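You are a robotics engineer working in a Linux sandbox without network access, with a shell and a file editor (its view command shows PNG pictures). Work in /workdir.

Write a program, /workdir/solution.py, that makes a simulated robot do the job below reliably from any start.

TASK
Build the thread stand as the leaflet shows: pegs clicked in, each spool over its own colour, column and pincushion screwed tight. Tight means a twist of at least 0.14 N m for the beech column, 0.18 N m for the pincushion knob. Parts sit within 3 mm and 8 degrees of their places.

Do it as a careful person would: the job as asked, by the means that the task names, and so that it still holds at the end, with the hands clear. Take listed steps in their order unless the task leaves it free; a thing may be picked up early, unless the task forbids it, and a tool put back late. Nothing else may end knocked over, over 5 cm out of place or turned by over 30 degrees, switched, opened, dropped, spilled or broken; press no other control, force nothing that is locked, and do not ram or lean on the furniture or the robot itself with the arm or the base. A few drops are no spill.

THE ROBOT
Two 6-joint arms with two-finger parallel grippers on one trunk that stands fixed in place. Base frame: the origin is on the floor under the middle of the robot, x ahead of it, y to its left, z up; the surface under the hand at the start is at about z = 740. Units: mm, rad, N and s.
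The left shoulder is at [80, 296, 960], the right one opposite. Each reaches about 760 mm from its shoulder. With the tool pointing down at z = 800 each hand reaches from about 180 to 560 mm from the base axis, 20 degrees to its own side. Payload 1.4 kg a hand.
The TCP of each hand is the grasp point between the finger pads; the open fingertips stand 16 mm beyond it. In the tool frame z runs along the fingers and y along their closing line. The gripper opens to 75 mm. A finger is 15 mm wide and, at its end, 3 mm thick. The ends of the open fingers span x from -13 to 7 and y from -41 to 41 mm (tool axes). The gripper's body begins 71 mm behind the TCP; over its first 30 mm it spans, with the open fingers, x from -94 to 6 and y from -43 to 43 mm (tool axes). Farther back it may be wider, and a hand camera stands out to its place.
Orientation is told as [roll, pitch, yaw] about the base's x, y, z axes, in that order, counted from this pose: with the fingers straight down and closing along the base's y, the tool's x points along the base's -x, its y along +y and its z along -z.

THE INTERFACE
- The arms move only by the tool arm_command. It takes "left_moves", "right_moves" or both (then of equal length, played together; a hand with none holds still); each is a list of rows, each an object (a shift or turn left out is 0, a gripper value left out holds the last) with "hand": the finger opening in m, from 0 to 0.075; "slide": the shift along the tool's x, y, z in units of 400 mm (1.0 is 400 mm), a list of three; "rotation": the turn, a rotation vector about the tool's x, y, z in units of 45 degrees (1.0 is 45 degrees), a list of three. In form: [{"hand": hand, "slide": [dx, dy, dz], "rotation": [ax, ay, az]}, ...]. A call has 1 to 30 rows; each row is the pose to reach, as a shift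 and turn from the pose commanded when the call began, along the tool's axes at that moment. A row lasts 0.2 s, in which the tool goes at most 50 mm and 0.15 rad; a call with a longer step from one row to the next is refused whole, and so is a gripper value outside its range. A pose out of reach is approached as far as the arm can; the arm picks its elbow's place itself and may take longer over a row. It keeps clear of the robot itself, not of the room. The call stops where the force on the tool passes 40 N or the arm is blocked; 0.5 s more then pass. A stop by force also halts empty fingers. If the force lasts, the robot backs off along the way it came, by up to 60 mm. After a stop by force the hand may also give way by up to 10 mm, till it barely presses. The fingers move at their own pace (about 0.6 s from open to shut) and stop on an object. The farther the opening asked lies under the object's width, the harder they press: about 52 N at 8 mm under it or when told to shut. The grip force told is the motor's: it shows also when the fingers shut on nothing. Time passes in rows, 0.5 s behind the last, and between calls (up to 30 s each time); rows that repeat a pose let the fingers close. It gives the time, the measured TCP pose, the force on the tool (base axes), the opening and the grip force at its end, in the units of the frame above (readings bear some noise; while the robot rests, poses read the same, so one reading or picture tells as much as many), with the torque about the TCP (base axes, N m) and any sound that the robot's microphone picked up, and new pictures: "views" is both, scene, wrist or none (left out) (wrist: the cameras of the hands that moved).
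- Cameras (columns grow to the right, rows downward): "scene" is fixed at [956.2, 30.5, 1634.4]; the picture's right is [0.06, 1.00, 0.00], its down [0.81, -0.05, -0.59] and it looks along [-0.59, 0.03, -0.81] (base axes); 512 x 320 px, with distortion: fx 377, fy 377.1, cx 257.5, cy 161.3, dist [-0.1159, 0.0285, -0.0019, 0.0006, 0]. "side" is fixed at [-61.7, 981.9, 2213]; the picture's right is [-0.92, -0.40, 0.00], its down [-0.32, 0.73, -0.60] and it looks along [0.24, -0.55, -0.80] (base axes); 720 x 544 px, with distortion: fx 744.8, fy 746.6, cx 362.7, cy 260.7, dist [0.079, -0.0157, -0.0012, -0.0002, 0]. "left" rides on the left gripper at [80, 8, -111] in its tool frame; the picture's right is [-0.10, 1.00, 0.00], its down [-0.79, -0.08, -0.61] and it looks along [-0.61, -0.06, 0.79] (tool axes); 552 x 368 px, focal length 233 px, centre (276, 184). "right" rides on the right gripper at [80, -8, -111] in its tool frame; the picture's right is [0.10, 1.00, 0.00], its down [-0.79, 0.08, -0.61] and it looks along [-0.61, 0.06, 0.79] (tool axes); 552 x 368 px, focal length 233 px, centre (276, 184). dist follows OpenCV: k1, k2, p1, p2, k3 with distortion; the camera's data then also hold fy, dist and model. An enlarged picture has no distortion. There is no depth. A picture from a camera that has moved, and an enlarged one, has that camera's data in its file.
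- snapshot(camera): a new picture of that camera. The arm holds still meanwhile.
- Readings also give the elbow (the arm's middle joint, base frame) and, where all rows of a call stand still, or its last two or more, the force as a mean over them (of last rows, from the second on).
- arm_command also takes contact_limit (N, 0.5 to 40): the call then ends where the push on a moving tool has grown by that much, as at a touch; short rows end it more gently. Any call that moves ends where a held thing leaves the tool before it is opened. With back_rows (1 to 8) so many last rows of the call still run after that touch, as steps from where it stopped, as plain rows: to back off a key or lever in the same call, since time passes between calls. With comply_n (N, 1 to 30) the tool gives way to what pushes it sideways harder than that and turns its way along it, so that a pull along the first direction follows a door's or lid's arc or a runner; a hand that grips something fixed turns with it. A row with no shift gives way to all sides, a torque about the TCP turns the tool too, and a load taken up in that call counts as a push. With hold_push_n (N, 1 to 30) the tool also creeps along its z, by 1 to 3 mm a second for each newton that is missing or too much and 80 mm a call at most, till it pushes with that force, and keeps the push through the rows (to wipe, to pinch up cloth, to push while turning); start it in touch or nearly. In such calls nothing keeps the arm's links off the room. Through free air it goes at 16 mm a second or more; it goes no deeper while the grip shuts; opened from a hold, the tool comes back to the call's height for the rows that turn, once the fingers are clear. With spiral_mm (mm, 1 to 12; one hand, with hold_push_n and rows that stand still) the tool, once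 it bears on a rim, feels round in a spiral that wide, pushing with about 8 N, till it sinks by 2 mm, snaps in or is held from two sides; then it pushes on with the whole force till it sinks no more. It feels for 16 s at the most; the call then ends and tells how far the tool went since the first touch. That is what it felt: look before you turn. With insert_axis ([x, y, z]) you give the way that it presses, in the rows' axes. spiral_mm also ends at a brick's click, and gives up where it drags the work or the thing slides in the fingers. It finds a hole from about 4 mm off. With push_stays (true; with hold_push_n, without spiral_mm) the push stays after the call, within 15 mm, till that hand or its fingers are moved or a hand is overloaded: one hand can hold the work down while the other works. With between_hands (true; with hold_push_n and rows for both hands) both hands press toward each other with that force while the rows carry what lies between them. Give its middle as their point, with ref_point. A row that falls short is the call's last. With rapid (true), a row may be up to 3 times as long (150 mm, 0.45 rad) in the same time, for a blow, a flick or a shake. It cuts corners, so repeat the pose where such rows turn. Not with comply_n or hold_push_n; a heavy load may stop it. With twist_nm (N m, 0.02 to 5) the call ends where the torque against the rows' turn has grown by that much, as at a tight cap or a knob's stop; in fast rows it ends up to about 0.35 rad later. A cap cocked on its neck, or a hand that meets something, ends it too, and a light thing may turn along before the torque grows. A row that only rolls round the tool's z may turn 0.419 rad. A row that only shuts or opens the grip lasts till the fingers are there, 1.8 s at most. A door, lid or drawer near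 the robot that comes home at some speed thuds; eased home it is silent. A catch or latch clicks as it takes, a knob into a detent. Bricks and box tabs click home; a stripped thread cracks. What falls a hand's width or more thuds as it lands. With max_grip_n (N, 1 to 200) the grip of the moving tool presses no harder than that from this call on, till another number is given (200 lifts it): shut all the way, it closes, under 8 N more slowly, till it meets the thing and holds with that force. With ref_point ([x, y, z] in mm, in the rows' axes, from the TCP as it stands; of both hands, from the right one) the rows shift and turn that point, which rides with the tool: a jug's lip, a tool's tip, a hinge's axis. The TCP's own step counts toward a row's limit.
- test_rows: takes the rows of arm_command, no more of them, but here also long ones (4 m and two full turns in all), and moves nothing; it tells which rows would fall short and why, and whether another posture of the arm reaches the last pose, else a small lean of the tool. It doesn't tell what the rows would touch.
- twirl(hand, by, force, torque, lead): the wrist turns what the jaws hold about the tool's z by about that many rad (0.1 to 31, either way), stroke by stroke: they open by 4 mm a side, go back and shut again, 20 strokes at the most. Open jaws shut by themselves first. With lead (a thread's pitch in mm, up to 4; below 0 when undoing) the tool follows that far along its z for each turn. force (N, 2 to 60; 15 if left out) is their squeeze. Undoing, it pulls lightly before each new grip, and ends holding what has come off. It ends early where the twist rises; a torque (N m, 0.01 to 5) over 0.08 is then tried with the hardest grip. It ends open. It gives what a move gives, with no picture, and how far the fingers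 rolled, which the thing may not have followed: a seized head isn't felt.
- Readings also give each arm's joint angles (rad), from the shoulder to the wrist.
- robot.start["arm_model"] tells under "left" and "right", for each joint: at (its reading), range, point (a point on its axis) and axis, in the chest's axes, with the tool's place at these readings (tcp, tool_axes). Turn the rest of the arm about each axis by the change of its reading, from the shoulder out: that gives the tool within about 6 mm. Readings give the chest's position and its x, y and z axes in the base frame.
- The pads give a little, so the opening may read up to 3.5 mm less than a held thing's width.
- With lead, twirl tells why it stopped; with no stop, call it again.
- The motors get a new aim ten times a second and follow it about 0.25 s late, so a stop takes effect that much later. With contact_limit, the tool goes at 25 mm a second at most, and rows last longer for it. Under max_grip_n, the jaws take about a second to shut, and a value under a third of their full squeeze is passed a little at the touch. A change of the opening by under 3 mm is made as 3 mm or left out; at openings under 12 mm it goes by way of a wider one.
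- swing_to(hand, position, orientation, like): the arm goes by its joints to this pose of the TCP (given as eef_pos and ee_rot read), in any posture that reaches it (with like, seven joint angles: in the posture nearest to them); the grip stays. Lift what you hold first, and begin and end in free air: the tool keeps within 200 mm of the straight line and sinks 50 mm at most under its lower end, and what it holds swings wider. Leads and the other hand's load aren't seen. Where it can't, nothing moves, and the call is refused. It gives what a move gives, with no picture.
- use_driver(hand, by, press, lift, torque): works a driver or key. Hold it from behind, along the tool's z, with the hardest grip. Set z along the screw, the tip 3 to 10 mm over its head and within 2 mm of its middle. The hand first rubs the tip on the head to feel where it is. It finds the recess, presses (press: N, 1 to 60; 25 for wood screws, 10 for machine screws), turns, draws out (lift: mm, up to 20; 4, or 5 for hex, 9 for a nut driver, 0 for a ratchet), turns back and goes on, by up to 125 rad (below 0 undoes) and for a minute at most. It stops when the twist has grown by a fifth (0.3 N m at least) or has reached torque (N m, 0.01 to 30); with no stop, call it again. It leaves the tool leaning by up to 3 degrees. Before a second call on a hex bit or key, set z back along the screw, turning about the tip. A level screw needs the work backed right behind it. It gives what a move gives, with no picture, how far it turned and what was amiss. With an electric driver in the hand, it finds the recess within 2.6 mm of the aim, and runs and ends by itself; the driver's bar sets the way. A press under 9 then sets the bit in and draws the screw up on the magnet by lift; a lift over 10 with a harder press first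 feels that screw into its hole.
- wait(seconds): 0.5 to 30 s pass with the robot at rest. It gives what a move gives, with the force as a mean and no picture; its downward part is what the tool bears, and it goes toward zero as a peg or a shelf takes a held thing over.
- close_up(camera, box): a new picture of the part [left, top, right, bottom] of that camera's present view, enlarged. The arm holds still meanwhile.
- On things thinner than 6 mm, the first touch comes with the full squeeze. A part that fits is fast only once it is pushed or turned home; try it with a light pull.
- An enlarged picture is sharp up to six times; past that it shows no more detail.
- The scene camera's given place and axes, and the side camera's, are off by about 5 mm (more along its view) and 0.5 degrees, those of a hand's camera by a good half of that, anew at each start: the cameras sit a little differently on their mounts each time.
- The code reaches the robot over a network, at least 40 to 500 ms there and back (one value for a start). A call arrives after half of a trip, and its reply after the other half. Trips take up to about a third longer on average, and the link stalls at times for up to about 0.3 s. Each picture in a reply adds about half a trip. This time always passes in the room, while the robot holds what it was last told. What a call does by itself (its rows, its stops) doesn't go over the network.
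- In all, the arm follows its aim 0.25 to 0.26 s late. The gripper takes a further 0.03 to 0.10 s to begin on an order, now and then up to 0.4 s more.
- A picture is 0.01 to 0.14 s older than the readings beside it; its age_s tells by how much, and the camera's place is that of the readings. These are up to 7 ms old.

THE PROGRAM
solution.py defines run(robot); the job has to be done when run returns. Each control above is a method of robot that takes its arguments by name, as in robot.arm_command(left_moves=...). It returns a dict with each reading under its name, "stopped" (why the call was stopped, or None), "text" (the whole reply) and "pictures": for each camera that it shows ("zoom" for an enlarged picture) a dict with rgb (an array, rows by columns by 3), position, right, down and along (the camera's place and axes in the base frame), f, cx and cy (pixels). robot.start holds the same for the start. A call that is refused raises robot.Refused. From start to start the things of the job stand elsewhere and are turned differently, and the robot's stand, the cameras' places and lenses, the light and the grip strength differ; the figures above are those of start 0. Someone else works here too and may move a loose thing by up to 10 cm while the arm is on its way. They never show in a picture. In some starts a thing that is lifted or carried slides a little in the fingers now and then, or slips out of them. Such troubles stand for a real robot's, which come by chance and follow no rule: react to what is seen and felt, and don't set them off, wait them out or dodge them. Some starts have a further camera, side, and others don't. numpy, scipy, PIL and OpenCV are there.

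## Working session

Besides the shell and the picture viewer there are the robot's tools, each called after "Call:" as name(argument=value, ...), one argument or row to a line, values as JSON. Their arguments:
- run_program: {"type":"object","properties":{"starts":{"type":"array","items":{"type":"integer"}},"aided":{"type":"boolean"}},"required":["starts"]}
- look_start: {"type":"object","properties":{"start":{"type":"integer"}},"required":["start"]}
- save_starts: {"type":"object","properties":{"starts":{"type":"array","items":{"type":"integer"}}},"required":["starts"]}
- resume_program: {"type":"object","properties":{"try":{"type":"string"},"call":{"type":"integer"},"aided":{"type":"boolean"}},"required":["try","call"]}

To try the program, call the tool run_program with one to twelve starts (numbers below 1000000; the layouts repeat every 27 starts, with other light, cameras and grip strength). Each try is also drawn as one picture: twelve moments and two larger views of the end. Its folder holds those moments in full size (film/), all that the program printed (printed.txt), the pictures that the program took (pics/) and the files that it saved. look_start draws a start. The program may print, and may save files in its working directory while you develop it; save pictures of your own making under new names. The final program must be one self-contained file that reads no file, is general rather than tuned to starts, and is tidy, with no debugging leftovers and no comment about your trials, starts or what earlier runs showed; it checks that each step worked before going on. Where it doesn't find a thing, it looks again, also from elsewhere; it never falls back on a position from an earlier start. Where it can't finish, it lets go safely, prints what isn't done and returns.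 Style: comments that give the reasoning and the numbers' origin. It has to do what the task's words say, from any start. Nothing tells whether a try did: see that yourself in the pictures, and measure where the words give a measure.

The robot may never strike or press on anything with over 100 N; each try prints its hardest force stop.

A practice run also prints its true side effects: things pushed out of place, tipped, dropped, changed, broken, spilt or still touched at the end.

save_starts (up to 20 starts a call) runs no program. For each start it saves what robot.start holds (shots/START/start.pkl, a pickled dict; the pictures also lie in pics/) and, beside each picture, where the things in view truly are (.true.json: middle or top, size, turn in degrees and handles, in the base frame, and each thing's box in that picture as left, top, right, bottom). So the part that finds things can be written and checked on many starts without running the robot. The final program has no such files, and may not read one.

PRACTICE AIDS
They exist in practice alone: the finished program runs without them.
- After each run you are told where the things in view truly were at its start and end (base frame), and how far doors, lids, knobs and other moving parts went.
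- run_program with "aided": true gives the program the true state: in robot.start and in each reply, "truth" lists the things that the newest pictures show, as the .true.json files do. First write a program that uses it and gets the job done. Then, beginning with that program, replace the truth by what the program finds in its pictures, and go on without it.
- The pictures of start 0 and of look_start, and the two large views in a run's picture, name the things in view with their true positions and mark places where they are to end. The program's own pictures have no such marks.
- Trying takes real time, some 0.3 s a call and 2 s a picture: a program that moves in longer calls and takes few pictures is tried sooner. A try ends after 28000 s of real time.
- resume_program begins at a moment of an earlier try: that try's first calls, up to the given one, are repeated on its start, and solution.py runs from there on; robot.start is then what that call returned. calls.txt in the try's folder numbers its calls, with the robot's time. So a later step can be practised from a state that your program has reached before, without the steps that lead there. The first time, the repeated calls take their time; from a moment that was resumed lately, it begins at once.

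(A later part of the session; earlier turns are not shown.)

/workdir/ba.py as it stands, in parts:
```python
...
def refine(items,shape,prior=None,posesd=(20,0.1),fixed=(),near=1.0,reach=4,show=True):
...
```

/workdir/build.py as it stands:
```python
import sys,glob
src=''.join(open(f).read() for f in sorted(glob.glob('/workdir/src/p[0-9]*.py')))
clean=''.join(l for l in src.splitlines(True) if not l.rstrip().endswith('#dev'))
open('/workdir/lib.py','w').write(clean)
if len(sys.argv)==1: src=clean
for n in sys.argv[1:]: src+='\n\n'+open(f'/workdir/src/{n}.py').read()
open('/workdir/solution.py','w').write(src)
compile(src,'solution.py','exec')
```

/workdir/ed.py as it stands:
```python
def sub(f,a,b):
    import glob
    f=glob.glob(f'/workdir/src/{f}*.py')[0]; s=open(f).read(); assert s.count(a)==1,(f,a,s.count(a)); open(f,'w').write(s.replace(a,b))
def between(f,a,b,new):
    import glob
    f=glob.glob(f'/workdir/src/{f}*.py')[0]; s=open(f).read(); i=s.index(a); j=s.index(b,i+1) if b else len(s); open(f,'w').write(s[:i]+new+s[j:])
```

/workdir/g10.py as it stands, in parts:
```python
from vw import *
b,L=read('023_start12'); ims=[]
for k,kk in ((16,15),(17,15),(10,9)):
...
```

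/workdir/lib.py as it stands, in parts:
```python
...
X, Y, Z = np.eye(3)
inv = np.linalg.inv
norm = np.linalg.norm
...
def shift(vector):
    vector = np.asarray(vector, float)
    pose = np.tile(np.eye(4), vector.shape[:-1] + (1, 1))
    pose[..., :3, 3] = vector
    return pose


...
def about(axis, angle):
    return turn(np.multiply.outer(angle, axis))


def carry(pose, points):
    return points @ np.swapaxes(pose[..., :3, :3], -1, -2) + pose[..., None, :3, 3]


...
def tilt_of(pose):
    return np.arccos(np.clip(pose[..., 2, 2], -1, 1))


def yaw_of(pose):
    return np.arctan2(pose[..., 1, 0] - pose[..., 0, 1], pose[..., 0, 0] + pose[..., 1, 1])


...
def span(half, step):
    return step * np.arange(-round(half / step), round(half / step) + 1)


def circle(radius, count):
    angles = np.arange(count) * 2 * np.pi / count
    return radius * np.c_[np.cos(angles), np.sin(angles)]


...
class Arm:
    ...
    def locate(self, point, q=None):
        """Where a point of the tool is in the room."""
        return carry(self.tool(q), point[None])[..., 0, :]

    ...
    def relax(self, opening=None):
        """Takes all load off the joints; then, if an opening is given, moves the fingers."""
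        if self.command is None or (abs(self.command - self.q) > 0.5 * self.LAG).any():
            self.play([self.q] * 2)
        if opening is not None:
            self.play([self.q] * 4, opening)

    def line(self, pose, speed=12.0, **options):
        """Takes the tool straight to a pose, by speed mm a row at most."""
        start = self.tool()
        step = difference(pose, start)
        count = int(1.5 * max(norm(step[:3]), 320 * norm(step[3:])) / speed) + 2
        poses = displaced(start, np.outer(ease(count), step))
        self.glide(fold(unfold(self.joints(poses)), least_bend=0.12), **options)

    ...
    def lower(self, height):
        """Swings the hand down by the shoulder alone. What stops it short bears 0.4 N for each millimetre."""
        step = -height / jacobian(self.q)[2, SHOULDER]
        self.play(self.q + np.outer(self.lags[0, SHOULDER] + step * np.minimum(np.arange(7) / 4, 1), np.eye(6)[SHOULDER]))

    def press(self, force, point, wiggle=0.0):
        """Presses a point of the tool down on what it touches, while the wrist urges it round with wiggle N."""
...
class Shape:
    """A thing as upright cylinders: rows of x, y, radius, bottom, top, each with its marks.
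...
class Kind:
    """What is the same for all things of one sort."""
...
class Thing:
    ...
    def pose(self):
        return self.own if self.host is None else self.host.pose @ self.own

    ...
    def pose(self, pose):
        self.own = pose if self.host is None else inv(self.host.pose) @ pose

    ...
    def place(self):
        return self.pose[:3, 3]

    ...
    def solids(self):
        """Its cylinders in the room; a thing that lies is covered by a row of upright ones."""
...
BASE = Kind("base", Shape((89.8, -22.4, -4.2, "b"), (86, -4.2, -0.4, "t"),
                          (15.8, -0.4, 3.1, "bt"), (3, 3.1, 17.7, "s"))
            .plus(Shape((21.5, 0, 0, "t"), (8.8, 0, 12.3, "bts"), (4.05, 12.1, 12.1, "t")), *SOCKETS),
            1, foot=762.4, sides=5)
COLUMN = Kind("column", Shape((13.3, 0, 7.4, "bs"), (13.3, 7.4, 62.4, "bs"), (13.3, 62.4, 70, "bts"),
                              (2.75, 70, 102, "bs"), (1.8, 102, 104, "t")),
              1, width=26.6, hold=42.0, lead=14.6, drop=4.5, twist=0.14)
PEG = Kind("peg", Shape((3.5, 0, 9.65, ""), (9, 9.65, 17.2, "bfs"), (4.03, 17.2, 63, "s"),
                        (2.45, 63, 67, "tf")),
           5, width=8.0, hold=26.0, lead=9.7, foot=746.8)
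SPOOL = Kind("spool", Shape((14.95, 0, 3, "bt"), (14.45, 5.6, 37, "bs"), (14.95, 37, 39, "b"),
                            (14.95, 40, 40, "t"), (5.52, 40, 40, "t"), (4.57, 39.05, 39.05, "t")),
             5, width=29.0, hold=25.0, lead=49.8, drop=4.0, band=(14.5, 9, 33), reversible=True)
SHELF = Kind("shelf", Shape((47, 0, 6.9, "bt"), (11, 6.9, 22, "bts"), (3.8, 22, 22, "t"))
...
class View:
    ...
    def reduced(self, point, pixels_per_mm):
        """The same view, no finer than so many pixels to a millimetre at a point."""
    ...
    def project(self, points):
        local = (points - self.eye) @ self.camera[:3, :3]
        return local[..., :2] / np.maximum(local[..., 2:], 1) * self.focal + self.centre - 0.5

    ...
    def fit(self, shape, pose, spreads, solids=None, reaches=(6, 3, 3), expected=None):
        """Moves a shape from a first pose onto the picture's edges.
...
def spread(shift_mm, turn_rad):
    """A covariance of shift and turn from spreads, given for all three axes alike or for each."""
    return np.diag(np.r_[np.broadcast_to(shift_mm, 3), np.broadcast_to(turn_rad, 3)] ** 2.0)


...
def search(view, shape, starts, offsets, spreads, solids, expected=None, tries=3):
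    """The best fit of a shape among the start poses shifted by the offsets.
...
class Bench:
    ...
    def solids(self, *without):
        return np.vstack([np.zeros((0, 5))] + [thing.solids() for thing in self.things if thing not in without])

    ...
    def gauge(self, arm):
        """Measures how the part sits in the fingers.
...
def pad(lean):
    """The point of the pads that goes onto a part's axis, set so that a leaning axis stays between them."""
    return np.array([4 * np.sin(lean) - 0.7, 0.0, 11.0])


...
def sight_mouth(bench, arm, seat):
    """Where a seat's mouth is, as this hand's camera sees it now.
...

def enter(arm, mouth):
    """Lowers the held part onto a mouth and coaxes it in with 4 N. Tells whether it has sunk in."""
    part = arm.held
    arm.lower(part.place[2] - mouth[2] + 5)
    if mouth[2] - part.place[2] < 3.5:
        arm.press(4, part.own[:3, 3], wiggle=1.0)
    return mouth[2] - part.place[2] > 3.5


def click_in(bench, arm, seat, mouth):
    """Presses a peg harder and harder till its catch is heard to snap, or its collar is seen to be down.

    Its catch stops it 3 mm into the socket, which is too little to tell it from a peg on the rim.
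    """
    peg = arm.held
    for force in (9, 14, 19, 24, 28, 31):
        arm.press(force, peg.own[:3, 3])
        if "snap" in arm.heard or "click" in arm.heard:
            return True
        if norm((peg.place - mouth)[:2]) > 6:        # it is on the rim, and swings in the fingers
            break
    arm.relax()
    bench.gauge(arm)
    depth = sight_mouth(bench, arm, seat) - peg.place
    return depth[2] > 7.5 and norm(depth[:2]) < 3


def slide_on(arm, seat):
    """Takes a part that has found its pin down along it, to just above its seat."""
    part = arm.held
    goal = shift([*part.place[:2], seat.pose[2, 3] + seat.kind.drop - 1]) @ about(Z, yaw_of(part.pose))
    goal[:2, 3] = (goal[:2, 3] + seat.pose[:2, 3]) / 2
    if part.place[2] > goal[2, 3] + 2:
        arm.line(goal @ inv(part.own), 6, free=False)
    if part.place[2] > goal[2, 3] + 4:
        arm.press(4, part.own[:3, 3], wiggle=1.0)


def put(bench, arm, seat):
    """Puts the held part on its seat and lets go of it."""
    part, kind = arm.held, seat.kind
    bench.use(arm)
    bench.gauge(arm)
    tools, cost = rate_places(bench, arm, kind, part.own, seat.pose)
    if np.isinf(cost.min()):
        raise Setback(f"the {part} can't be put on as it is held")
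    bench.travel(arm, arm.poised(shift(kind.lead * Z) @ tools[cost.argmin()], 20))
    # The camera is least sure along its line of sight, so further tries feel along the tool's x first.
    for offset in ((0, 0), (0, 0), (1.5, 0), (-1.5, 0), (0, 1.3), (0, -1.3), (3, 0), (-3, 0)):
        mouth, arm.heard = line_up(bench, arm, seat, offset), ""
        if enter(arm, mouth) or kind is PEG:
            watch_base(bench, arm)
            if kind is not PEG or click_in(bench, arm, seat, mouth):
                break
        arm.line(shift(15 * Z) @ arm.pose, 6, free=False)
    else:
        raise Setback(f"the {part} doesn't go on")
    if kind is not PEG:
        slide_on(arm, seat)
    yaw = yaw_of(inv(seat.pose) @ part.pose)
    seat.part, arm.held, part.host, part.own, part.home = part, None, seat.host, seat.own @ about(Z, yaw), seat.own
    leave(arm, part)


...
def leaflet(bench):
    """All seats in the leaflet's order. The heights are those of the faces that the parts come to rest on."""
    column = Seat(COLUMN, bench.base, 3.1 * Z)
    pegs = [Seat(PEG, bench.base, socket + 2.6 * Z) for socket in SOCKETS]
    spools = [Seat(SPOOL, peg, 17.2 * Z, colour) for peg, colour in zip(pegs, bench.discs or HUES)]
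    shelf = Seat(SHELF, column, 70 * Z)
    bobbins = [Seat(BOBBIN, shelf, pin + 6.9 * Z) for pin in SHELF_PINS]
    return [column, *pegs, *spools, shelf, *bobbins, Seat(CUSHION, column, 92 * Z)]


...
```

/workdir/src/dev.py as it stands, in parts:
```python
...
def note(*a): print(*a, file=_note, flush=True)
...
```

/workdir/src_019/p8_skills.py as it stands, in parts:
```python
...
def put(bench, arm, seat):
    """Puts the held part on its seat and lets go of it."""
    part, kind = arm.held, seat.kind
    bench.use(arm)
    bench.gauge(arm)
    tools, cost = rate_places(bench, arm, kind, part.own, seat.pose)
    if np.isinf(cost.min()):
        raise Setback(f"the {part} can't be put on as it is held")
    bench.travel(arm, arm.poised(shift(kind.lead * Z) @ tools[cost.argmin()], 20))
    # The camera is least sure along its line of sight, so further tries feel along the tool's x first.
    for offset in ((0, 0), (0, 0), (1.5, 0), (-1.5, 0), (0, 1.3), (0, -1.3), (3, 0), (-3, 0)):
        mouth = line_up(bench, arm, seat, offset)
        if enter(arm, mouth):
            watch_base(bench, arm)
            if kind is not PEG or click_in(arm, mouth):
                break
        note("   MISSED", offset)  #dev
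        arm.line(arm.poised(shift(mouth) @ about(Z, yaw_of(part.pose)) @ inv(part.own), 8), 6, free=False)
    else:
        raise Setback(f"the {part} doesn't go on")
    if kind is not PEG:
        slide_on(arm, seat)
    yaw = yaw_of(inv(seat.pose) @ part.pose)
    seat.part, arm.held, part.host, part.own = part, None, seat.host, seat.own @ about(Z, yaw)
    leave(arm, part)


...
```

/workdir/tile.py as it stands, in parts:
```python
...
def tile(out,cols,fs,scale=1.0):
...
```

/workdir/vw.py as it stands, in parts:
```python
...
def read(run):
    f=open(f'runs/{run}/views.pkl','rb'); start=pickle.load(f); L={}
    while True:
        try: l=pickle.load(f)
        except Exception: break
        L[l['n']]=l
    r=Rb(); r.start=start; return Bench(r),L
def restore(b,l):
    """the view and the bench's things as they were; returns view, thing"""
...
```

View /workdir/v/m.png

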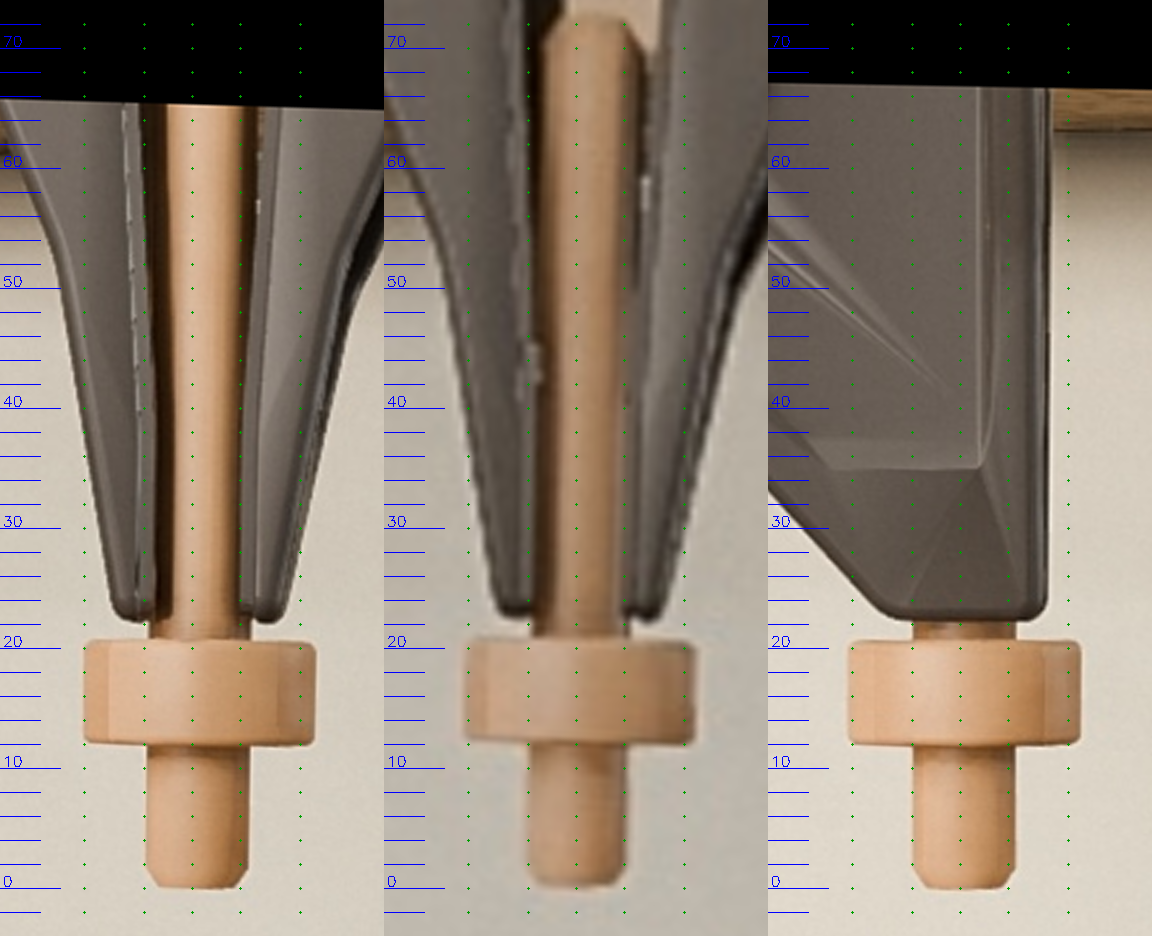

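```bash
cd /workdir && cat > g11.py <<'E'
from vw import *
b,L=read('023_start12')
print([t for t in L[5]['truth'] if 'peg' in t['name']][0])
new=Shape((2.8,0,1.3,'b'),(4,1.3,11,'bs'),(9,11,19,'bfs'),(4,19,64,'s'),(2.5,64,67,'tf'))
for k in (5,6,7,8,9,12,15):
    l=L[k]; v,t=restore(b,l); P=l['pose']; T=inv(v.tool)
    out=[k,l['tag'],carry(T@P,17.2*Z[None])[0].round(2)]
    for sh,z in ((PEG.shape,17.2),(new,19)):
        if l['tag']=='spot' and sh is new: sh=Shape((9,11,19,'bfs'),(4,19,64,'s'),(2.5,64,67,'tf'))
        ray=P[:3,3]-v.eye; ray/=norm(ray)
        s=search(v,sh,[P@shift((17.2-z)*Z)],np.outer(span(10,1),ray),spread(10,0.01),None)
        out+=['%.2f'%s.support,carry(T@s.pose,z*Z[None])[0].round(2), s.pose[2,3].round(1)]
    print(*out)
E
python3 g11.py; cat ba.py | head -50
```

```text
{'name': 'spool peg', 'centre': [293.0, 393.0, 780.0], 'size': [18.0, 18.0, 67.0], 'yaw': -90.0, 'tilt': 0, 'foot_top_z': [747.0, 814.0]}
5 spot [-4.88  2.02 79.39] 0.70 [-4.92  2.02 79.52] 745.2 0.65 [-4.07  2.03 76.64] 746.3
6 spot [-2.43 -0.28 19.92] 0.80 [-2.44 -0.28 19.93] 746.1 0.68 [-1.41 -0.16 17.32] 746.9
7 held [-2.27 -0.15 19.47] 0.85 [-2.18 -0.18 19.33] 777.5 0.41 [-5.98 -0.56 26.49] 768.6
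8 held [-2.27 -0.15 19.47] 0.71 [-2.34 -0.21 19.64] 945.7 0.56 [-5.79 -0.63 26.18] 937.4
9 held [-2.27 -0.15 19.47] 0.67 [-2.43 -0.24 19.77] 942.5 0.56 [-5.79 -0.64 26.16] 934.4
12 held [-2.27 -0.15 19.47] 0.58 [-2.1  -0.14 19.27] 938.7 0.49 [-4.3  -0.67 23.28] 932.9
15 held [-2.23 -0.17 19.54] 0.73 [-2.11 -0.2  19.34] 944.1 0.40 [-6.   -0.59 26.58] 935.0
"""shape refinement: per-edge dr,dz from many fitted views (poses marginalised)"""
from off import *
def labelled(shape,eye,step):
    P=[];Dn=[];L=[];Rd=[]
    for i in range(len(shape.solids)):
        for m in shape.marks[i]:
            one=Shape(); one.solids=shape.solids[i:i+1]; one.marks=[m]
            try: p,d,_=one.edges(eye,step)
            except ValueError: continue
            r=p-np.r_[shape.solids[i,:2],0]; r[:,2]=0
            P.append(p);Dn.append(d);Rd.append(r/norm(r,axis=1)[:,None]); s=shape.solids[i]
            L+=[(m,round(s[2],2),round(s[4] if m in 'td' else s[3],2))]*len(p)
    return np.vstack(P),np.vstack(Dn),np.vstack(Rd),L
def refine(items,shape,prior=None,posesd=(20,0.1),fixed=(),near=1.0,reach=4,show=True):
    keys=sorted(set(labelled(shape,np.array([200.,0,200]),1)[3]),key=lambda k:(k[2],k[1])); n=2*len(keys)
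    H=np.zeros((n,n));g=np.zeros(n); sup={k:[] for k in keys}
    for v,pose,solids in items:
        eye=carry(inv(pose),v.eye[None])[0]
        p,d,r,L=labelled(shape,eye,4*norm(eye)/v.focal); ok=~blocked(p,eye,shape.solids)&v.shows(carry(pose,p),solids)
        if ok.sum()<12: continue
        idx=np.array([keys.index(l) for l in L])[ok]; p,d,r=p[ok],d[ok],r[ok]
        W=carry(pose,p); px=v.project(W); al=v.project(carry(pose,p+.05*d))-px; nm=al[:,::-1]*(1,-1)/norm(al,axis=1)[:,None]
        off,cl=v.edges_across(px,nm,reach); w=cl*np.exp(-.5*(off/(near*max(1,v.focal/norm(eye)/3)))**2); bi=w.argmax(1); rows=np.arange(len(p)); w=w[rows,bi]; e=off[rows,bi]
        loc=(W-v.eye)@v.camera[:3,:3]; pull=np.c_[nm,-(nm*loc[:,:2]).sum(1)/loc[:,2]]*v.focal/loc[:,2:]; pull=pull@v.camera[:3,:3].T
        Jp=np.c_[pull,np.cross(W-pose[:3,3],pull)]; pl=pull@pose[:3,:3]
        Js=np.zeros((len(p),n)); Js[rows,2*idx]=(pl*r).sum(1); Js[rows,2*idx+1]=pl[:,2]
        w=w/4; A=(Jp.T*w)@Jp+inv(spread(*posesd)); B=(Js.T*w)@Jp; K=B@inv(A)
        H+=(Js.T*w)@Js-K@B.T; g+=(Js.T*w)@e-K@((Jp.T*w)@e)
        for i,k in enumerate(keys): sup[k]+=list(4*w[idx==i])
    P=np.full(n,1/1.0**2)
    for k,c in fixed: P[2*keys.index(k)+c]=1e8
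    C=inv(H+np.diag(P)); x=C@g; sd=np.sqrt(np.diag(C))
    if show:
        for i,k in enumerate(keys): print(f'{k[0]} r {k[1]:6.2f} z {k[2]:6.2f} -> r {k[1]+x[2*i]:6.2f}±{sd[2*i]:.2f}'+('' if k[0]=='s' else f' z {k[2]+x[2*i+1]:6.2f}±{sd[2*i+1]:.2f}'),f' n {len(sup[k])} sup {np.mean(sup[k]) if sup[k] else 0:.2f}')
    return keys,x
```

```bash
cd /workdir && cat > g12.py <<'E'
from vw import *
b,L=read('023_start12'); ims=[]
new=Shape((4,1.3,11.2,'s'),(8.95,11.2,18.8,'bfs'),(4,18.8,64,'s'))
for k in (5,6,8,15):
    l=L[k]; v,t=restore(b,l); P=l['pose']; T=inv(v.tool)
    c=carry(P,13.4*Z[None])[0]; ray=c-v.eye; ray/=-ray[2]
    P=shift(-2.6*ray)@P@shift(-1.6*Z)
    s=v.fit(new,P,spread(0.5,0.005),None,(3,3)); print(k,s.support,carry(T@s.pose,19*Z[None])[0].round(2),s.pose[2,3]); P=s.pose
    sc=13*norm(P[:3,3]-v.eye)/v.focal
    im=cv2.resize(np.clip(255*(v.rgb[...,::-1]/255.)**0.7,0,255).astype(np.uint8),None,fx=sc,fy=sc,interpolation=cv2.INTER_CUBIC)
    for r,z,c in ((8.95,11.2,(0,255,0)),(8.95,18.8,(0,255,0)),(2.8,0,(0,0,255)),(4,1.4,(0,0,255)),(4,64,(255,0,0)),(2.5,67,(0,0,255))):
        for w in v.project(carry(P,np.c_[circle(r,int(r*5)),np.full(int(r*5),z)])): cv2.circle(im,tuple(np.round((w+.5)*sc-.5).astype(int)),1,c,-1)
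    x,y=((v.project(carry(P,36*Z[None]))[0]+.5)*sc).astype(int); im=np.pad(im,((600,600),(600,600),(0,0)))
    ims.append(im[y+600-520:y+600+500,x+600-175:x+600+175])
tile('v/m.png',4,ims)
E
python3 g12.py
```

```text
5 0.6768660795868956 [-3.84  2.09 76.63] 746.26968497947
6 0.6940526303808644 [-1.11 -0.13 17.26] 746.9992485503022
8 0.5932820611984065 [-0.84  0.06 16.59] 946.9355796719464
15 0.8240001072070814 [-0.84 -0.09 16.65] 944.9733429644333
```

View /workdir/v/m.png

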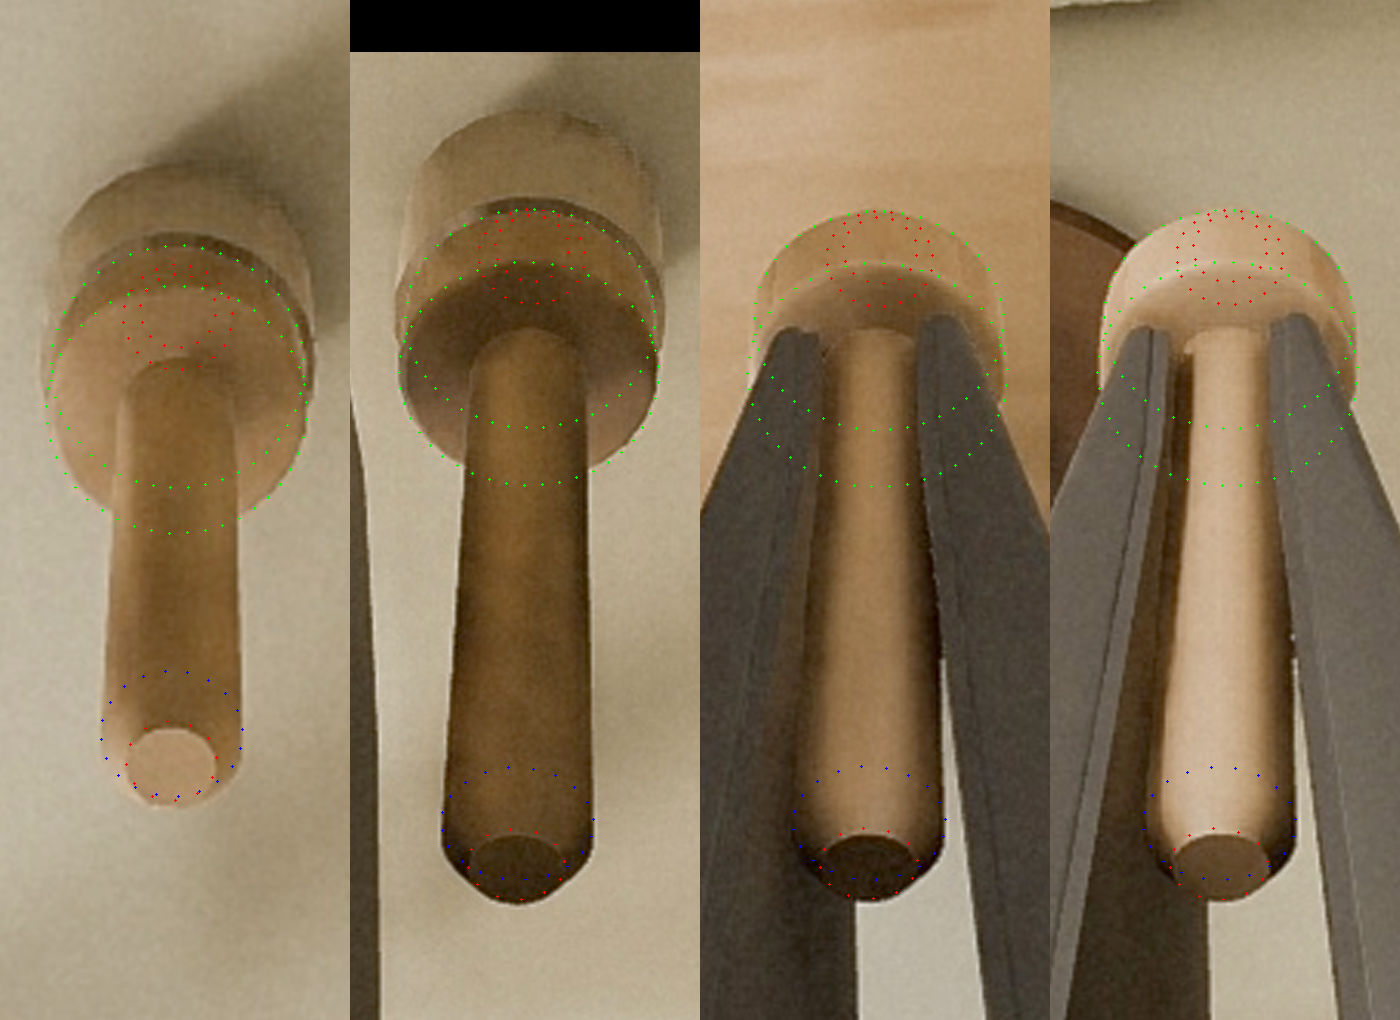

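```bash
cd /workdir && sed -i 's/try: p,d,_=one.edges/try: p,d=one.edges/; s/s\[4\] if m in .td./s[4] if m in "tdf"/' ba.py && cat > g13.py <<'E'
from vw import *
from ba import *
import os
new=Shape((8.85,11.2,18.8,'bfs'),(3.95,18.8,64,'s'),(2.38,64,67.3,'t'))
items=[]
for run in ['023_start12']+['021_start%d'%k for k in (1,2,3,4,5,6,7,8,9,10,12,18)]+['022_start5','022_start7']:
    if not os.path.exists(f'runs/{run}/views.pkl'): continue
    b,L=read(run); n=0
    for k,l in L.items():
        if l['kind']=='peg' and (l['tag']=='spot' or run[:3]=='023') and l['support']>0.55 and tilt_of(l['pose'])<0.05 and n<7:
            v,t=restore(b,l); P=l['pose']; n+=1
            c=carry(P,13.4*Z[None])[0]; ray=c-v.eye; ray/=-ray[2]
            P=P@shift(-1.6*Z); P=shift(-(746.8-P[2,3] if l['tag']=='spot' else 2.6)*ray)@P
            v=v.reduced(P[:3,3],4.5)
            items.append([v,P,None,run,k,l['tag']])
for it in range(2):
    for i in items: i[1]=i[0].fit(new,i[1],spread((2,2,0.02),0.002),None,(3,3),expected=shift(i[1][:3,3]) if i[5]=='spot' else None).pose
    refine([i[:3] for i in items],new,posesd=((2,2,0.1),0.001))
pickle.dump([(i[1],i[3],i[4]) for i in items],open('v/pegitems.pkl','wb'))
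E
python3 g13.py
```

```text
s r   8.85 z  11.20 -> r   8.96±0.04  n 198 sup 0.59
b r   8.85 z  11.20 -> r   8.88±0.04 z  11.03±0.19  n 654 sup 0.69
s r   3.95 z  18.80 -> r   3.99±0.02  n 1072 sup 0.83
f r   8.85 z  18.80 -> r   8.89±0.05 z  18.55±0.17  n 359 sup 0.77
t r   2.38 z  67.30 -> r   2.43±0.03 z  67.28±0.10  n 309 sup 0.56
s r   8.85 z  11.20 -> r   8.96±0.04  n 198 sup 0.59
b r   8.85 z  11.20 -> r   8.88±0.04 z  11.03±0.19  n 654 sup 0.69
s r   3.95 z  18.80 -> r   3.99±0.02  n 1072 sup 0.83
f r   8.85 z  18.80 -> r   8.89±0.05 z  18.55±0.17  n 359 sup 0.77
t r   2.38 z  67.30 -> r   2.43±0.03 z  67.28±0.10  n 309 sup 0.56
```

```bash
cd /workdir
python3 - <<'E'
import numpy as np
np.set_printoptions(linewidth=200,suppress=True,precision=1)
for r in ('022_start12','022_start5','022_start7'):
    D=np.loadtxt(f'runs/{r}/touch.txt'); D=D[D[:,1]==0]
    print(r,'offset land r1 m1 r2 m2'); print(D[:,[3,4,5,6,7,8,9,10,11,12,15,16,17,18,19,20]])
E
```

```text
022_start12 offset land r1 m1 r2 m2
[[-0.3 -1.  -0.3  0.6  0.5  1.6 -1.   0.2  0.9 -0.9 -1.7  0.1 -5.3 -1.4  0.1 -5.4]
 [-1.3 -1.5 -1.5  1.3  0.1  2.  -2.  -1.   1.3 -1.3 -1.7  0.3 -4.5 -1.4  0.2 -4.8]
 [ 1.6  0.5  1.5 -0.8  1.6  0.5 -0.8  1.8 -0.6 -0.4  2.2 -2.1 -0.3  1.9 -0.6 -0.3]
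 [-1.  -1.1 -1.9  0.7 -1.   1.4 -2.2 -1.   1.  -1.8 -1.6 -0.4 -5.2 -1.4  0.1 -5.2]
 [ 0.9 -0.8  0.8 -0.6  1.3  0.9 -0.7  1.2 -0.2 -0.4  1.1 -0.9 -0.8  1.1 -0.2 -0.5]
 [-0.   1.3 -0.3 -1.   0.5 -0.2 -0.9  0.2 -0.6 -0.9 -1.8  1.4 -4.9 -1.3  0.1 -4.7]
 [-0.4 -0.9 -0.5  0.2  0.4  2.5 -1.7  0.1  0.6 -1.2 -1.8 -0.3 -4.1 -1.4  0.2 -4.4]
 [-0.7 -0.5 -1.1  0.2 -0.1  1.3 -1.9 -0.4  0.5 -1.4 -1.3 -0.6 -4.6 -1.4  0.  -4.7]
 [ 0.5  1.1  0.9 -1.3  1.6 -1.9 -0.3  1.  -1.   0.   1.3  0.2 -0.2  1.1 -0.9 -0.1]
 [ 0.5  0.4  1.  -0.1  1.6  1.9 -0.6  1.1  0.1 -0.2  0.5 -0.8 -0.4  1.2  0.1 -0.3]
 [-1.1 -0.5 -1.   0.6 -0.9  1.4 -1.6 -0.5  0.8 -1.4 -0.9 -0.4 -4.4 -1.3  0.1 -4.5]
 [ 1.  -1.2  1.1  0.5  1.5  0.6 -0.4  1.5  0.9 -0.1  1.6  2.3 -0.2  1.6  1.1 -0.3]]
022_start5 offset land r1 m1 r2 m2
[[ 1.4 -0.2  1.7  0.5  2.1  0.5 -0.9  1.9  0.6 -0.6  2.2  0.8 -0.6  2.1  0.6 -0.6]
 [ 1.5  0.9  1.6 -0.8  2.3 -0.1 -1.   1.9 -0.7 -0.7  2.2 -0.9 -0.9  2.  -0.7 -0.7]
 [ 1.6  1.5  1.6 -1.3  1.7  0.2 -1.   1.9 -1.1 -0.4  2.4 -1.5 -0.4  1.9 -1.1 -0.5]
 [-0.7  0.6 -0.6 -0.4  0.6  0.2 -1.4 -0.1 -0.3 -1.3 -1.1 -1.1 -3.7 -1.4  0.  -3.5]
 [ 0.2 -0.9 -0.2  0.9  0.3  0.3 -0.9  0.2  1.  -0.8 -1.4  1.2 -3.5 -1.2  0.2 -3.3]
 [ 1.   0.1  0.5  0.1  0.7  0.4 -1.   0.7  0.3 -0.5 -1.4 -0.6 -3.5 -1.3  0.  -3.5]
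 [ 0.5 -0.7  0.6  1.7  1.1  2.3 -0.5  0.7  1.9 -0.3  0.8  2.4 -0.3  0.8  1.9 -0.3]
 [ 0.6 -1.   0.   0.9 -0.3  0.8 -0.6  0.3  1.  -0.5 -0.5  1.6 -3.4 -1.1  0.1 -3.3]
 [ 1.5 -1.2  1.4  0.4  2.1 -0.7 -0.4  1.4  0.5 -0.   1.4  1.4 -0.1  1.6  0.6 -0. ]
 [-0.4  0.4 -0.6 -0.4 -0.1 -0.3 -1.2  0.  -0.3 -1.4 -1.4  0.1 -3.7 -1.3 -0.2 -3.3]
 [-1.4 -0.9 -1.5  1.6 -0.8  1.7 -0.6 -1.2  1.7 -0.7 -0.8  0.5 -3.8 -1.   0.2 -3.6]
 [ 0.4  0.1  0.7 -0.3  0.9 -0.8 -0.6  0.7 -0.2 -0.5 -1.2  0.6 -4.  -1.2  0.  -3.9]]
022_start7 offset land r1 m1 r2 m2
[[-1.2  0.2 -0.8  0.8  0.7  0.7 -2.3  0.7  0.8 -2.6  1.1  0.7 -2.4  0.8  0.8 -2.5]
 [ 1.2  1.5  0.7 -2.   2.6 -3.5 -2.3  2.3 -1.9 -2.5  2.6 -0.9 -2.2  2.5 -1.9 -2.5]
 [ 0.4 -1.   0.4  0.5  2.1 -0.8 -2.3  2.1  0.5 -2.5  2.5  0.2 -2.1  3.9  0.2 -4.1]
 [ 0.5  1.1  1.  -1.2  3.  -0.9 -2.4  2.7 -1.1 -2.6  2.9 -1.  -2.3  2.9 -1.2 -2.5]
 [ 1.4  1.4  1.1 -1.1  2.8 -0.5 -2.6  2.8 -1.  -2.6  3.  -0.3 -2.2  2.9 -1.2 -2.6]
 [-0.5  0.4 -0.9 -0.2  0.8 -0.4 -2.4  0.8 -0.1 -2.6  1.  -1.  -2.5  0.9 -0.1 -2.6]
 [ 0.   0.9 -0.2 -0.8  1.8 -0.1 -2.3  1.5 -0.7 -2.5  1.9  0.4 -2.2  1.9 -0.8 -2.4]
 [ 1.  -1.4  0.9  1.4  2.4  1.6 -1.8  2.5  1.6 -2.1  3.1  2.4 -1.9  2.7  1.5 -2.1]
 [ 1.1  0.2  0.6 -0.1  2.4 -1.2 -1.9  2.2 -0.1 -2.2  2.5  1.  -2.   3.8 -0.2 -3.7]
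 [-0.4  0.7 -0.3  0.2  1.6  0.  -1.5  1.   0.1 -1.9  0.9  0.1 -1.9  1.4  0.  -2.1]
 [-0.3  0.5 -0.5 -0.5  1.3 -1.  -1.7  0.9 -0.4 -1.9  1.4 -0.6 -1.7  1.  -0.4 -1.9]
 [-0.7 -0.1 -0.8 -0.5  1.  -0.9 -1.5  0.6 -0.5 -1.9  0.8 -0.2 -1.8  0.7 -0.5 -1.8]]
```

```bash
cd /workdir && cat > e.py <<'E'
from ed import *
between('p3','PEG = Kind','SPOOL = Kind','''PEG = Kind("peg", Shape((4, 0, 11.1, ""), (8.92, 11.1, 18.7, "bfs"), (4, 18.7, 64, "s"), (2.43, 64, 67.2, "tf")),
           5, width=8.0, hold=27.0, lead=11.0, foot=746.8)
''')
sub('p3','lead=49.8','lead=48.2'); sub('p3','foot=762.4','foot=762.7')
sub('p9','socket + 2.6 * Z','socket + 1.3 * Z'); sub('p9','17.2 * Z','19 * Z')
between('p8','def enter','def slide_on','''def enter(arm, mouth):
    """Lowers the held part onto a mouth and coaxes it in with 4 N. Tells whether it has sunk in.

    The chamfers draw it in from 2 mm off, and it then sinks by 3 mm or more. The camera may misjudge the
    depth by 2 mm, but not what the coaxing adds to it; so that counts twice.
    """
    part = arm.held
    arm.lower(part.place[2] - mouth[2] + 5)
    note("   lowered", part.place - mouth, arm.force)  #dev
    depth = first = mouth[2] - part.place[2]
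    if depth < 4.5:
        arm.press(4, part.own[:3, 3], wiggle=1.0)
        note("   coaxed", part.place - mouth, arm.force)  #dev
        depth = mouth[2] - part.place[2]
    if 2 * depth - first > 3.3:
        return True
    # It stands on the rim. That tells its height, and so how far it is along the camera's line of sight.
    ray = part.place - arm.locate(arm.lens[:3, 3])
    part.pose = shift(ray * depth / ray[2]) @ part.pose
    return False


def click_in(bench, arm, seat, mouth):
    """Presses a peg harder and harder till its catch is heard to snap, or its collar is seen to be down."""
    peg = arm.held
    for force in range(8, 33, 3):                    # push fits take 5 to about 25 N
        try:
            arm.press(force, peg.own[:3, 3])
        except Setback:
            if not snapped(arm):
                raise
        note("   pressed", force, peg.place - mouth, arm.force, snapped(arm))  #dev
        if snapped(arm):
            return True
        if norm((peg.place - mouth)[:2]) > 6:        # it is on the rim after all, and swings in the fingers
            break
    arm.relax()
    bench.gauge(arm)
    depth = sight_mouth(bench, arm, seat) - peg.place
    note("   no snap", depth)  #dev
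    return depth[2] > PEG.lead - 2.5 and norm(depth[:2]) < 3


def snapped(arm):
    return "snap" in arm.heard or "click" in arm.heard


''')
sub('p8','''        if enter(arm, mouth) or kind is PEG:''','''        if enter(arm, mouth):''')
sub('p8','''    # The camera is least sure along its line of sight, so further tries feel along the tool's x first.
    for offset in ((0, 0), (0, 0), (1.5, 0),''','''    # The camera is least sure along its line of sight, so later tries feel along the tool's x first.
    for offset in ((0, 0), (0, 0), (0, 0), (1.5, 0),''')
E
python3 e.py; python3 build.py dev; for r in 1 2 3 4 5 6 7 8 9 10 12 18; do echo == $r; grep -h "inspect column\|excess" runs/021_start$r/notes.txt | head -4 | cut -c1-130; done
```

```text
== 1
     #50 inspect column sup 0.30 cov 1.00 [-0.   0.1  0.8] [-0.   0.2 -7.1] T(505 45 818 y-131 t0)
   excess None
     #52 inspect column sup 0.46 cov 1.00 [-0.1 -0.1  1.3] [  0.1  -0.2 -13.4] T(505 45 818 y-131 t0)
   excess 1.285748400341845
== 2
== 3
== 4
== 5
== 6
== 7
== 8
== 9
== 10
     #47 inspect column sup 0.30 cov 1.00 [ 0.1 -0.1  1.3] [-0.1 -0.1 -4.6] T(427 -64 818 y-138 t0)
   excess None
     #49 inspect column sup 0.28 cov 1.00 [-0.   0.1  1.1] [ 0.  -0.   2.5] T(427 -64 818 y-138 t0)
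   excess None
== 12
== 18
```

```bash
cd /workdir && python3 vw.py 021_start1 50 52 021_start10 47 49
```

```text
(368, 552, 3)
```

View /workdir/v/m.png

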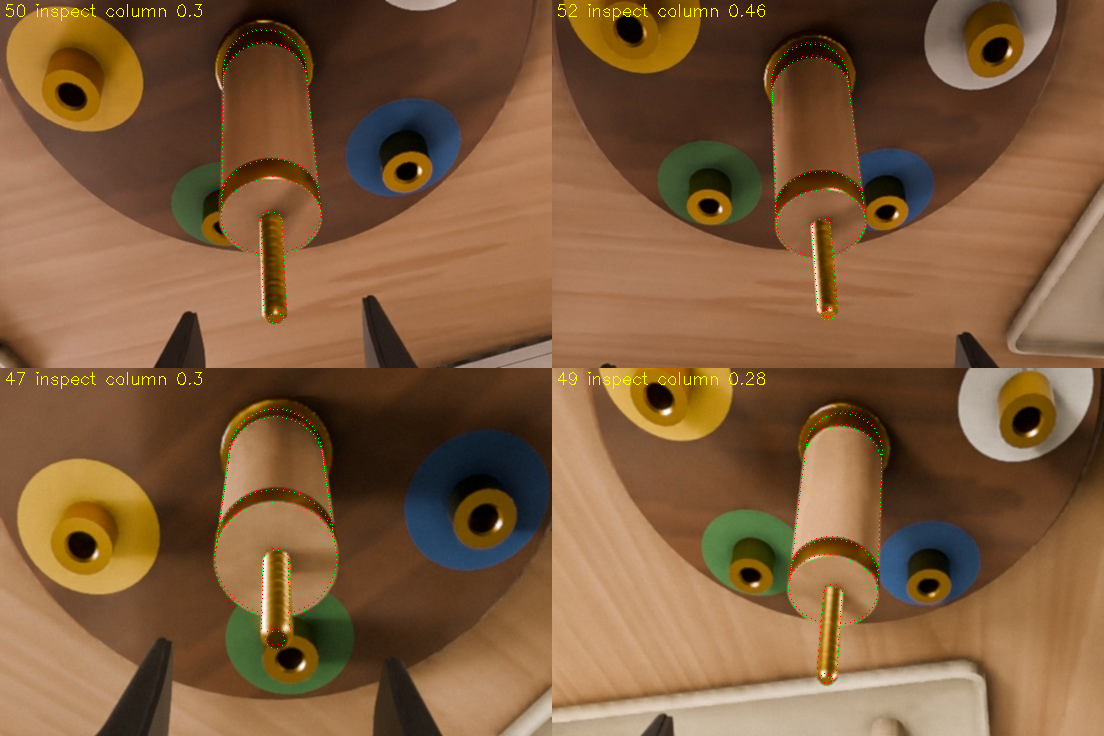

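```bash
cd /workdir && cat > g14.py <<'E'
from vw import *
from ba import *
import os
new=eval(sys.argv[1]) if len(sys.argv)>1 else COLUMN.shape
items=[];mounted=[]
for run in ['019_start0']+['021_start%d'%k for k in (1,2,3,4,5,6,7,8,9,10,12,18)]:
    b,L=read(run); n=0
    for k,l in L.items():
        if l['kind']=='column' and l['tag'] in('spot','inspect'):
            v,t=restore(b,l); P=l['pose']; v=v.reduced(P[:3,3],4.5)
            s=v.fit(new,P,spread(3,0.004),None,(4,3,3)); print(run,k,l['tag'],'%.2f %.2f'%(l['support'],s.support),(s.pose-l['before'])[:3,3].round(1),s.pose[2,3].round(1))
            items.append([v,s.pose,None])
refine(items,new,posesd=((2,2,0.5),0.003))
print([t for t in l['truth'] if 'column' in t['name']])
E
python3 g14.py
```

```text
019_start0 21 spot 0.68 0.64 [-3.8  0.4  6.7] 750.7
019_start0 22 spot 0.67 0.64 [ 1.5 -0.8 -0.3] 745.1
019_start0 23 spot 0.71 0.72 [ 1.7 -2.1 -2.4] 742.1
019_start0 40 inspect 0.40 0.63 [-1.   0.5  6.2] 774.8
019_start0 44 inspect 0.29 0.67 [-1.1 -0.7  5.4] 771.4
019_start0 46 inspect 0.39 0.59 [-1.4 -0.4  3.2] 768.3
021_start1 27 spot 0.69 0.66 [-3.5  0.4  6.6] 750.4
021_start1 28 spot 0.64 0.66 [ 1.   1.3 -2. ] 743.6
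021_start1 50 inspect 0.30 0.57 [-1.1  0.2  2.2] 766.1
021_start1 52 inspect 0.46 0.61 [-0.9 -0.3  2.3] 766.3
021_start10 27 spot 0.57 0.52 [-10.8   5.1  10.8] 754.1
021_start10 28 spot 0.61 0.58 [ 3.7 -1.2 -1.5] 745.1
021_start10 29 spot 0.61 0.54 [-0.6 -0.2  0.7] 745.2
021_start10 30 spot 0.66 0.65 [ 2.3 -4.4 -3.3] 741.1
021_start10 47 inspect 0.30 0.66 [-1.1 -0.7  4.6] 770.2
021_start10 49 inspect 0.28 0.51 [-0.6 -1.9  3.2] 768.8
021_start10 51 inspect 0.38 0.45 [-1.1  0.2  1.8] 767.3
b r  13.30 z   0.00 -> r  13.27±0.07 z  -0.07±0.41  n 471 sup 0.69
s r  13.30 z   0.00 -> r  13.33±0.08  n 98 sup 0.65
b r  13.30 z   7.40 -> r  13.36±0.07 z   7.67±0.40  n 471 sup 0.71
s r  13.30 z   7.40 -> r  13.33±0.03  n 850 sup 0.77
b r  13.30 z  62.40 -> r  13.38±0.05 z  62.33±0.28  n 471 sup 0.85
s r  13.30 z  62.40 -> r  13.34±0.07  n 100 sup 0.64
b r   2.75 z  70.00 -> r   2.85±0.09 z  70.42±0.33  n 112 sup 0.51
s r   2.75 z  70.00 -> r   2.79±0.03  n 482 sup 0.75
t r  13.30 z  70.00 -> r  13.33±0.03 z  69.99±0.25  n 864 sup 0.78
t r   1.80 z 104.00 -> r   1.82±0.06 z 103.91±0.21  n 170 sup 0.67
[{'name': 'beech column', 'centre': [622.0, 490.0, 796.0], 'size': [27.0, 27.0, 104.0], 'yaw': -89.0, 'tilt': 0, 'foot_top_z': [744.0, 848.0]}]
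```

```bash
cd /workdir && cat > g14.py <<'E'
from vw import *
from ba import *
import os
sc=1.015
new=Shape((13.5,0,7.5,"bs"),(13.5,7.5,63,"bs"),(13.5,63,71,"bts"),(2.8,71,103,"bs"),(1.85,103,105,"t"))
items={'spot':[],'inspect':[]}
for run in ['019_start0']+['021_start%d'%k for k in (1,10)]:
    b,L=read(run); n=0
    for k,l in L.items():
        if l['kind']=='column' and l['tag'] in('spot','inspect'):
            v,t=restore(b,l); P=l['pose']; v=v.reduced(P[:3,3],4.5)
            if l['tag']=='inspect':
                vb,_=restore(b,L[k-1]); B=v.camera@inv(vb.camera)@L[k-1]['pose']
                # base alone in the same picture, column as occluder
                sb=v.fit(BASE.shape,b.base.pose,spread(3,0.004),t.solids()+(0,0,.5,0,0),(5,3,3))
                sb2=vb.fit(BASE.shape,L[k-1]['pose'],spread(3,0.004),t.solids()+(0,0,2,0,0),(5,3,3))
                print('  base raw-used',(B-b.base.pose)[:3,3].round(1),' refit',(sb.pose-b.base.pose)[:3,3].round(1),round(sb.support,2),' alone',(v.camera@inv(vb.camera)@sb2.pose-b.base.pose)[:3,3].round(1))
                P=sb.pose@shift(3.1*Z); s=v.fit(new,P,spread(0.1,0.002),None,(6,3,3))
            else:
                ray=carry(P,50*Z[None])[0]-v.eye; P=shift(ray*(744-P[2,3])/ray[2])@P
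                s=v.fit(new,P,spread((3,3,.1),0.003),None,(6,3,3),expected=shift(P[:3,3])@about(Z,yaw_of(P)))
            print(run,k,l['tag'],'%.2f %.2f'%(l['support'],s.support),(s.pose-l['before'])[:3,3].round(1),s.pose[2,3].round(1))
            items[l['tag']].append([v,s.pose,None])
refine(items['inspect'],new,posesd=((.1,.1,0.3),0.002),near=1.5,reach=6)
refine(items['spot'],new,posesd=((2,2,0.5),0.003),near=1.5,reach=6)
E
python3 g14.py
```

```text
019_start0 21 spot 0.68 0.44 [-0.8  0.9 -0. ] 744.0
019_start0 22 spot 0.67 0.37 [ 1.6 -0.8 -1.4] 744.0
019_start0 23 spot 0.71 0.39 [ 0.4 -2.5 -0.5] 744.0
  base raw-used [-7.   0.5  4.2]  refit [-0.3 -0.6 -0.8] 0.12  alone [-7.   0.5  4.2]
019_start0 40 inspect 0.40 0.07 [ 6.4 -1.  -4. ] 764.5
  base raw-used [-1.1  0.6  1.1]  refit [-1.2  0.6  0.9] 0.65  alone [-1.2  0.6  1.1]
019_start0 44 inspect 0.29 0.55 [-0.  -0.1  0.1] 766.1
  base raw-used [ 2.   0.7 -1.1]  refit [ 1.9  0.7 -1.1] 0.77  alone [ 2.   0.7 -1.1]
019_start0 46 inspect 0.39 0.53 [ 0.1  0.  -0.2] 764.9
021_start1 27 spot 0.69 0.32 [0.6 0.3 0.1] 744.0
021_start1 28 spot 0.64 0.39 [ 0.8  1.1 -1.6] 744.0
  base raw-used [ 4.1  2.  -2.1]  refit [ 1.7  0.3 -2. ] 0.15  alone [ 4.1  2.  -2.1]
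021_start1 50 inspect 0.30 0.16 [-2.1 -1.9 -0.6] 763.3
  base raw-used [ 0.   0.1 -0.5]  refit [ 0.1  0.1 -0.6] 0.75  alone [ 0.   0.1 -0.5]
021_start1 52 inspect 0.46 0.57 [ 0.5  0.1 -0.8] 763.3
021_start10 27 spot 0.57 0.33 [-4.8  4.6  0.7] 744.0
021_start10 28 spot 0.61 0.39 [ 3.  -1.7 -2.5] 744.0
021_start10 29 spot 0.61 0.38 [-1.2 -0.7 -0.4] 744.0
021_start10 30 spot 0.66 0.19 [-5.4 -4.6 -0.4] 744.0
  base raw-used [ 0.4 -0.1  0. ]  refit [ 0.4 -0.1  0. ] 0.75  alone [ 0.4 -0.1  0. ]
021_start10 47 inspect 0.30 0.56 [-0.  0. -0.] 765.6
  base raw-used [-0.1  0.4  0. ]  refit [-0.1  0.6 -0.1] 0.73  alone [-0.1  0.4 -0. ]
021_start10 49 inspect 0.28 0.49 [ 0.   0.1 -0.1] 765.5
  base raw-used [ 0.5 -0.2 -0. ]  refit [ 0.5 -0.2 -0.1] 0.76  alone [ 0.5 -0.2 -0.1]
021_start10 51 inspect 0.38 0.47 [-0.  -0.  -0.1] 765.5
s r  13.50 z   0.00 -> r  13.45±0.09  n 54 sup 0.79
b r  13.50 z   0.00 -> r  13.47±0.08 z   0.22±0.31  n 243 sup 0.51
b r  13.50 z   7.50 -> r  13.50±0.08 z   8.42±0.30  n 243 sup 0.60
s r  13.50 z   7.50 -> r  13.58±0.03  n 438 sup 0.70
s r  13.50 z  63.00 -> r  13.53±0.08  n 54 sup 0.64
b r  13.50 z  63.00 -> r  13.56±0.07 z  62.91±0.21  n 243 sup 0.73
b r   2.80 z  71.00 -> r   2.91±0.12 z  71.29±0.31  n 59 sup 0.60
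s r   2.80 z  71.00 -> r   2.89±0.04  n 252 sup 0.65
t r  13.50 z  71.00 -> r  13.63±0.03 z  70.91±0.15  n 449 sup 0.66
t r   1.85 z 105.00 -> r   1.87±0.07 z 104.89±0.18  n 80 sup 0.64
s r  13.50 z   0.00 -> r  13.60±0.14  n 42 sup 0.68
b r  13.50 z   0.00 -> r  13.34±0.12 z  -0.08±0.48  n 231 sup 0.63
b r  13.50 z   7.50 -> r  13.64±0.12 z   7.84±0.46  n 231 sup 0.64
s r  13.50 z   7.50 -> r  13.42±0.06  n 404 sup 0.66
s r  13.50 z  63.00 -> r  13.60±0.11  n 52 sup 0.72
b r  13.50 z  63.00 -> r  13.52±0.10 z  62.95±0.31  n 231 sup 0.68
b r   2.80 z  71.00 -> r   2.80±0.17 z  71.08±0.33  n 54 sup 0.64
s r   2.80 z  71.00 -> r   2.75±0.05  n 230 sup 0.76
t r  13.50 z  71.00 -> r  13.54±0.07 z  70.83±0.28  n 417 sup 0.39
t r   1.85 z 105.00 -> r   1.90±0.14 z 104.66±0.26  n 90 sup 0.35
```

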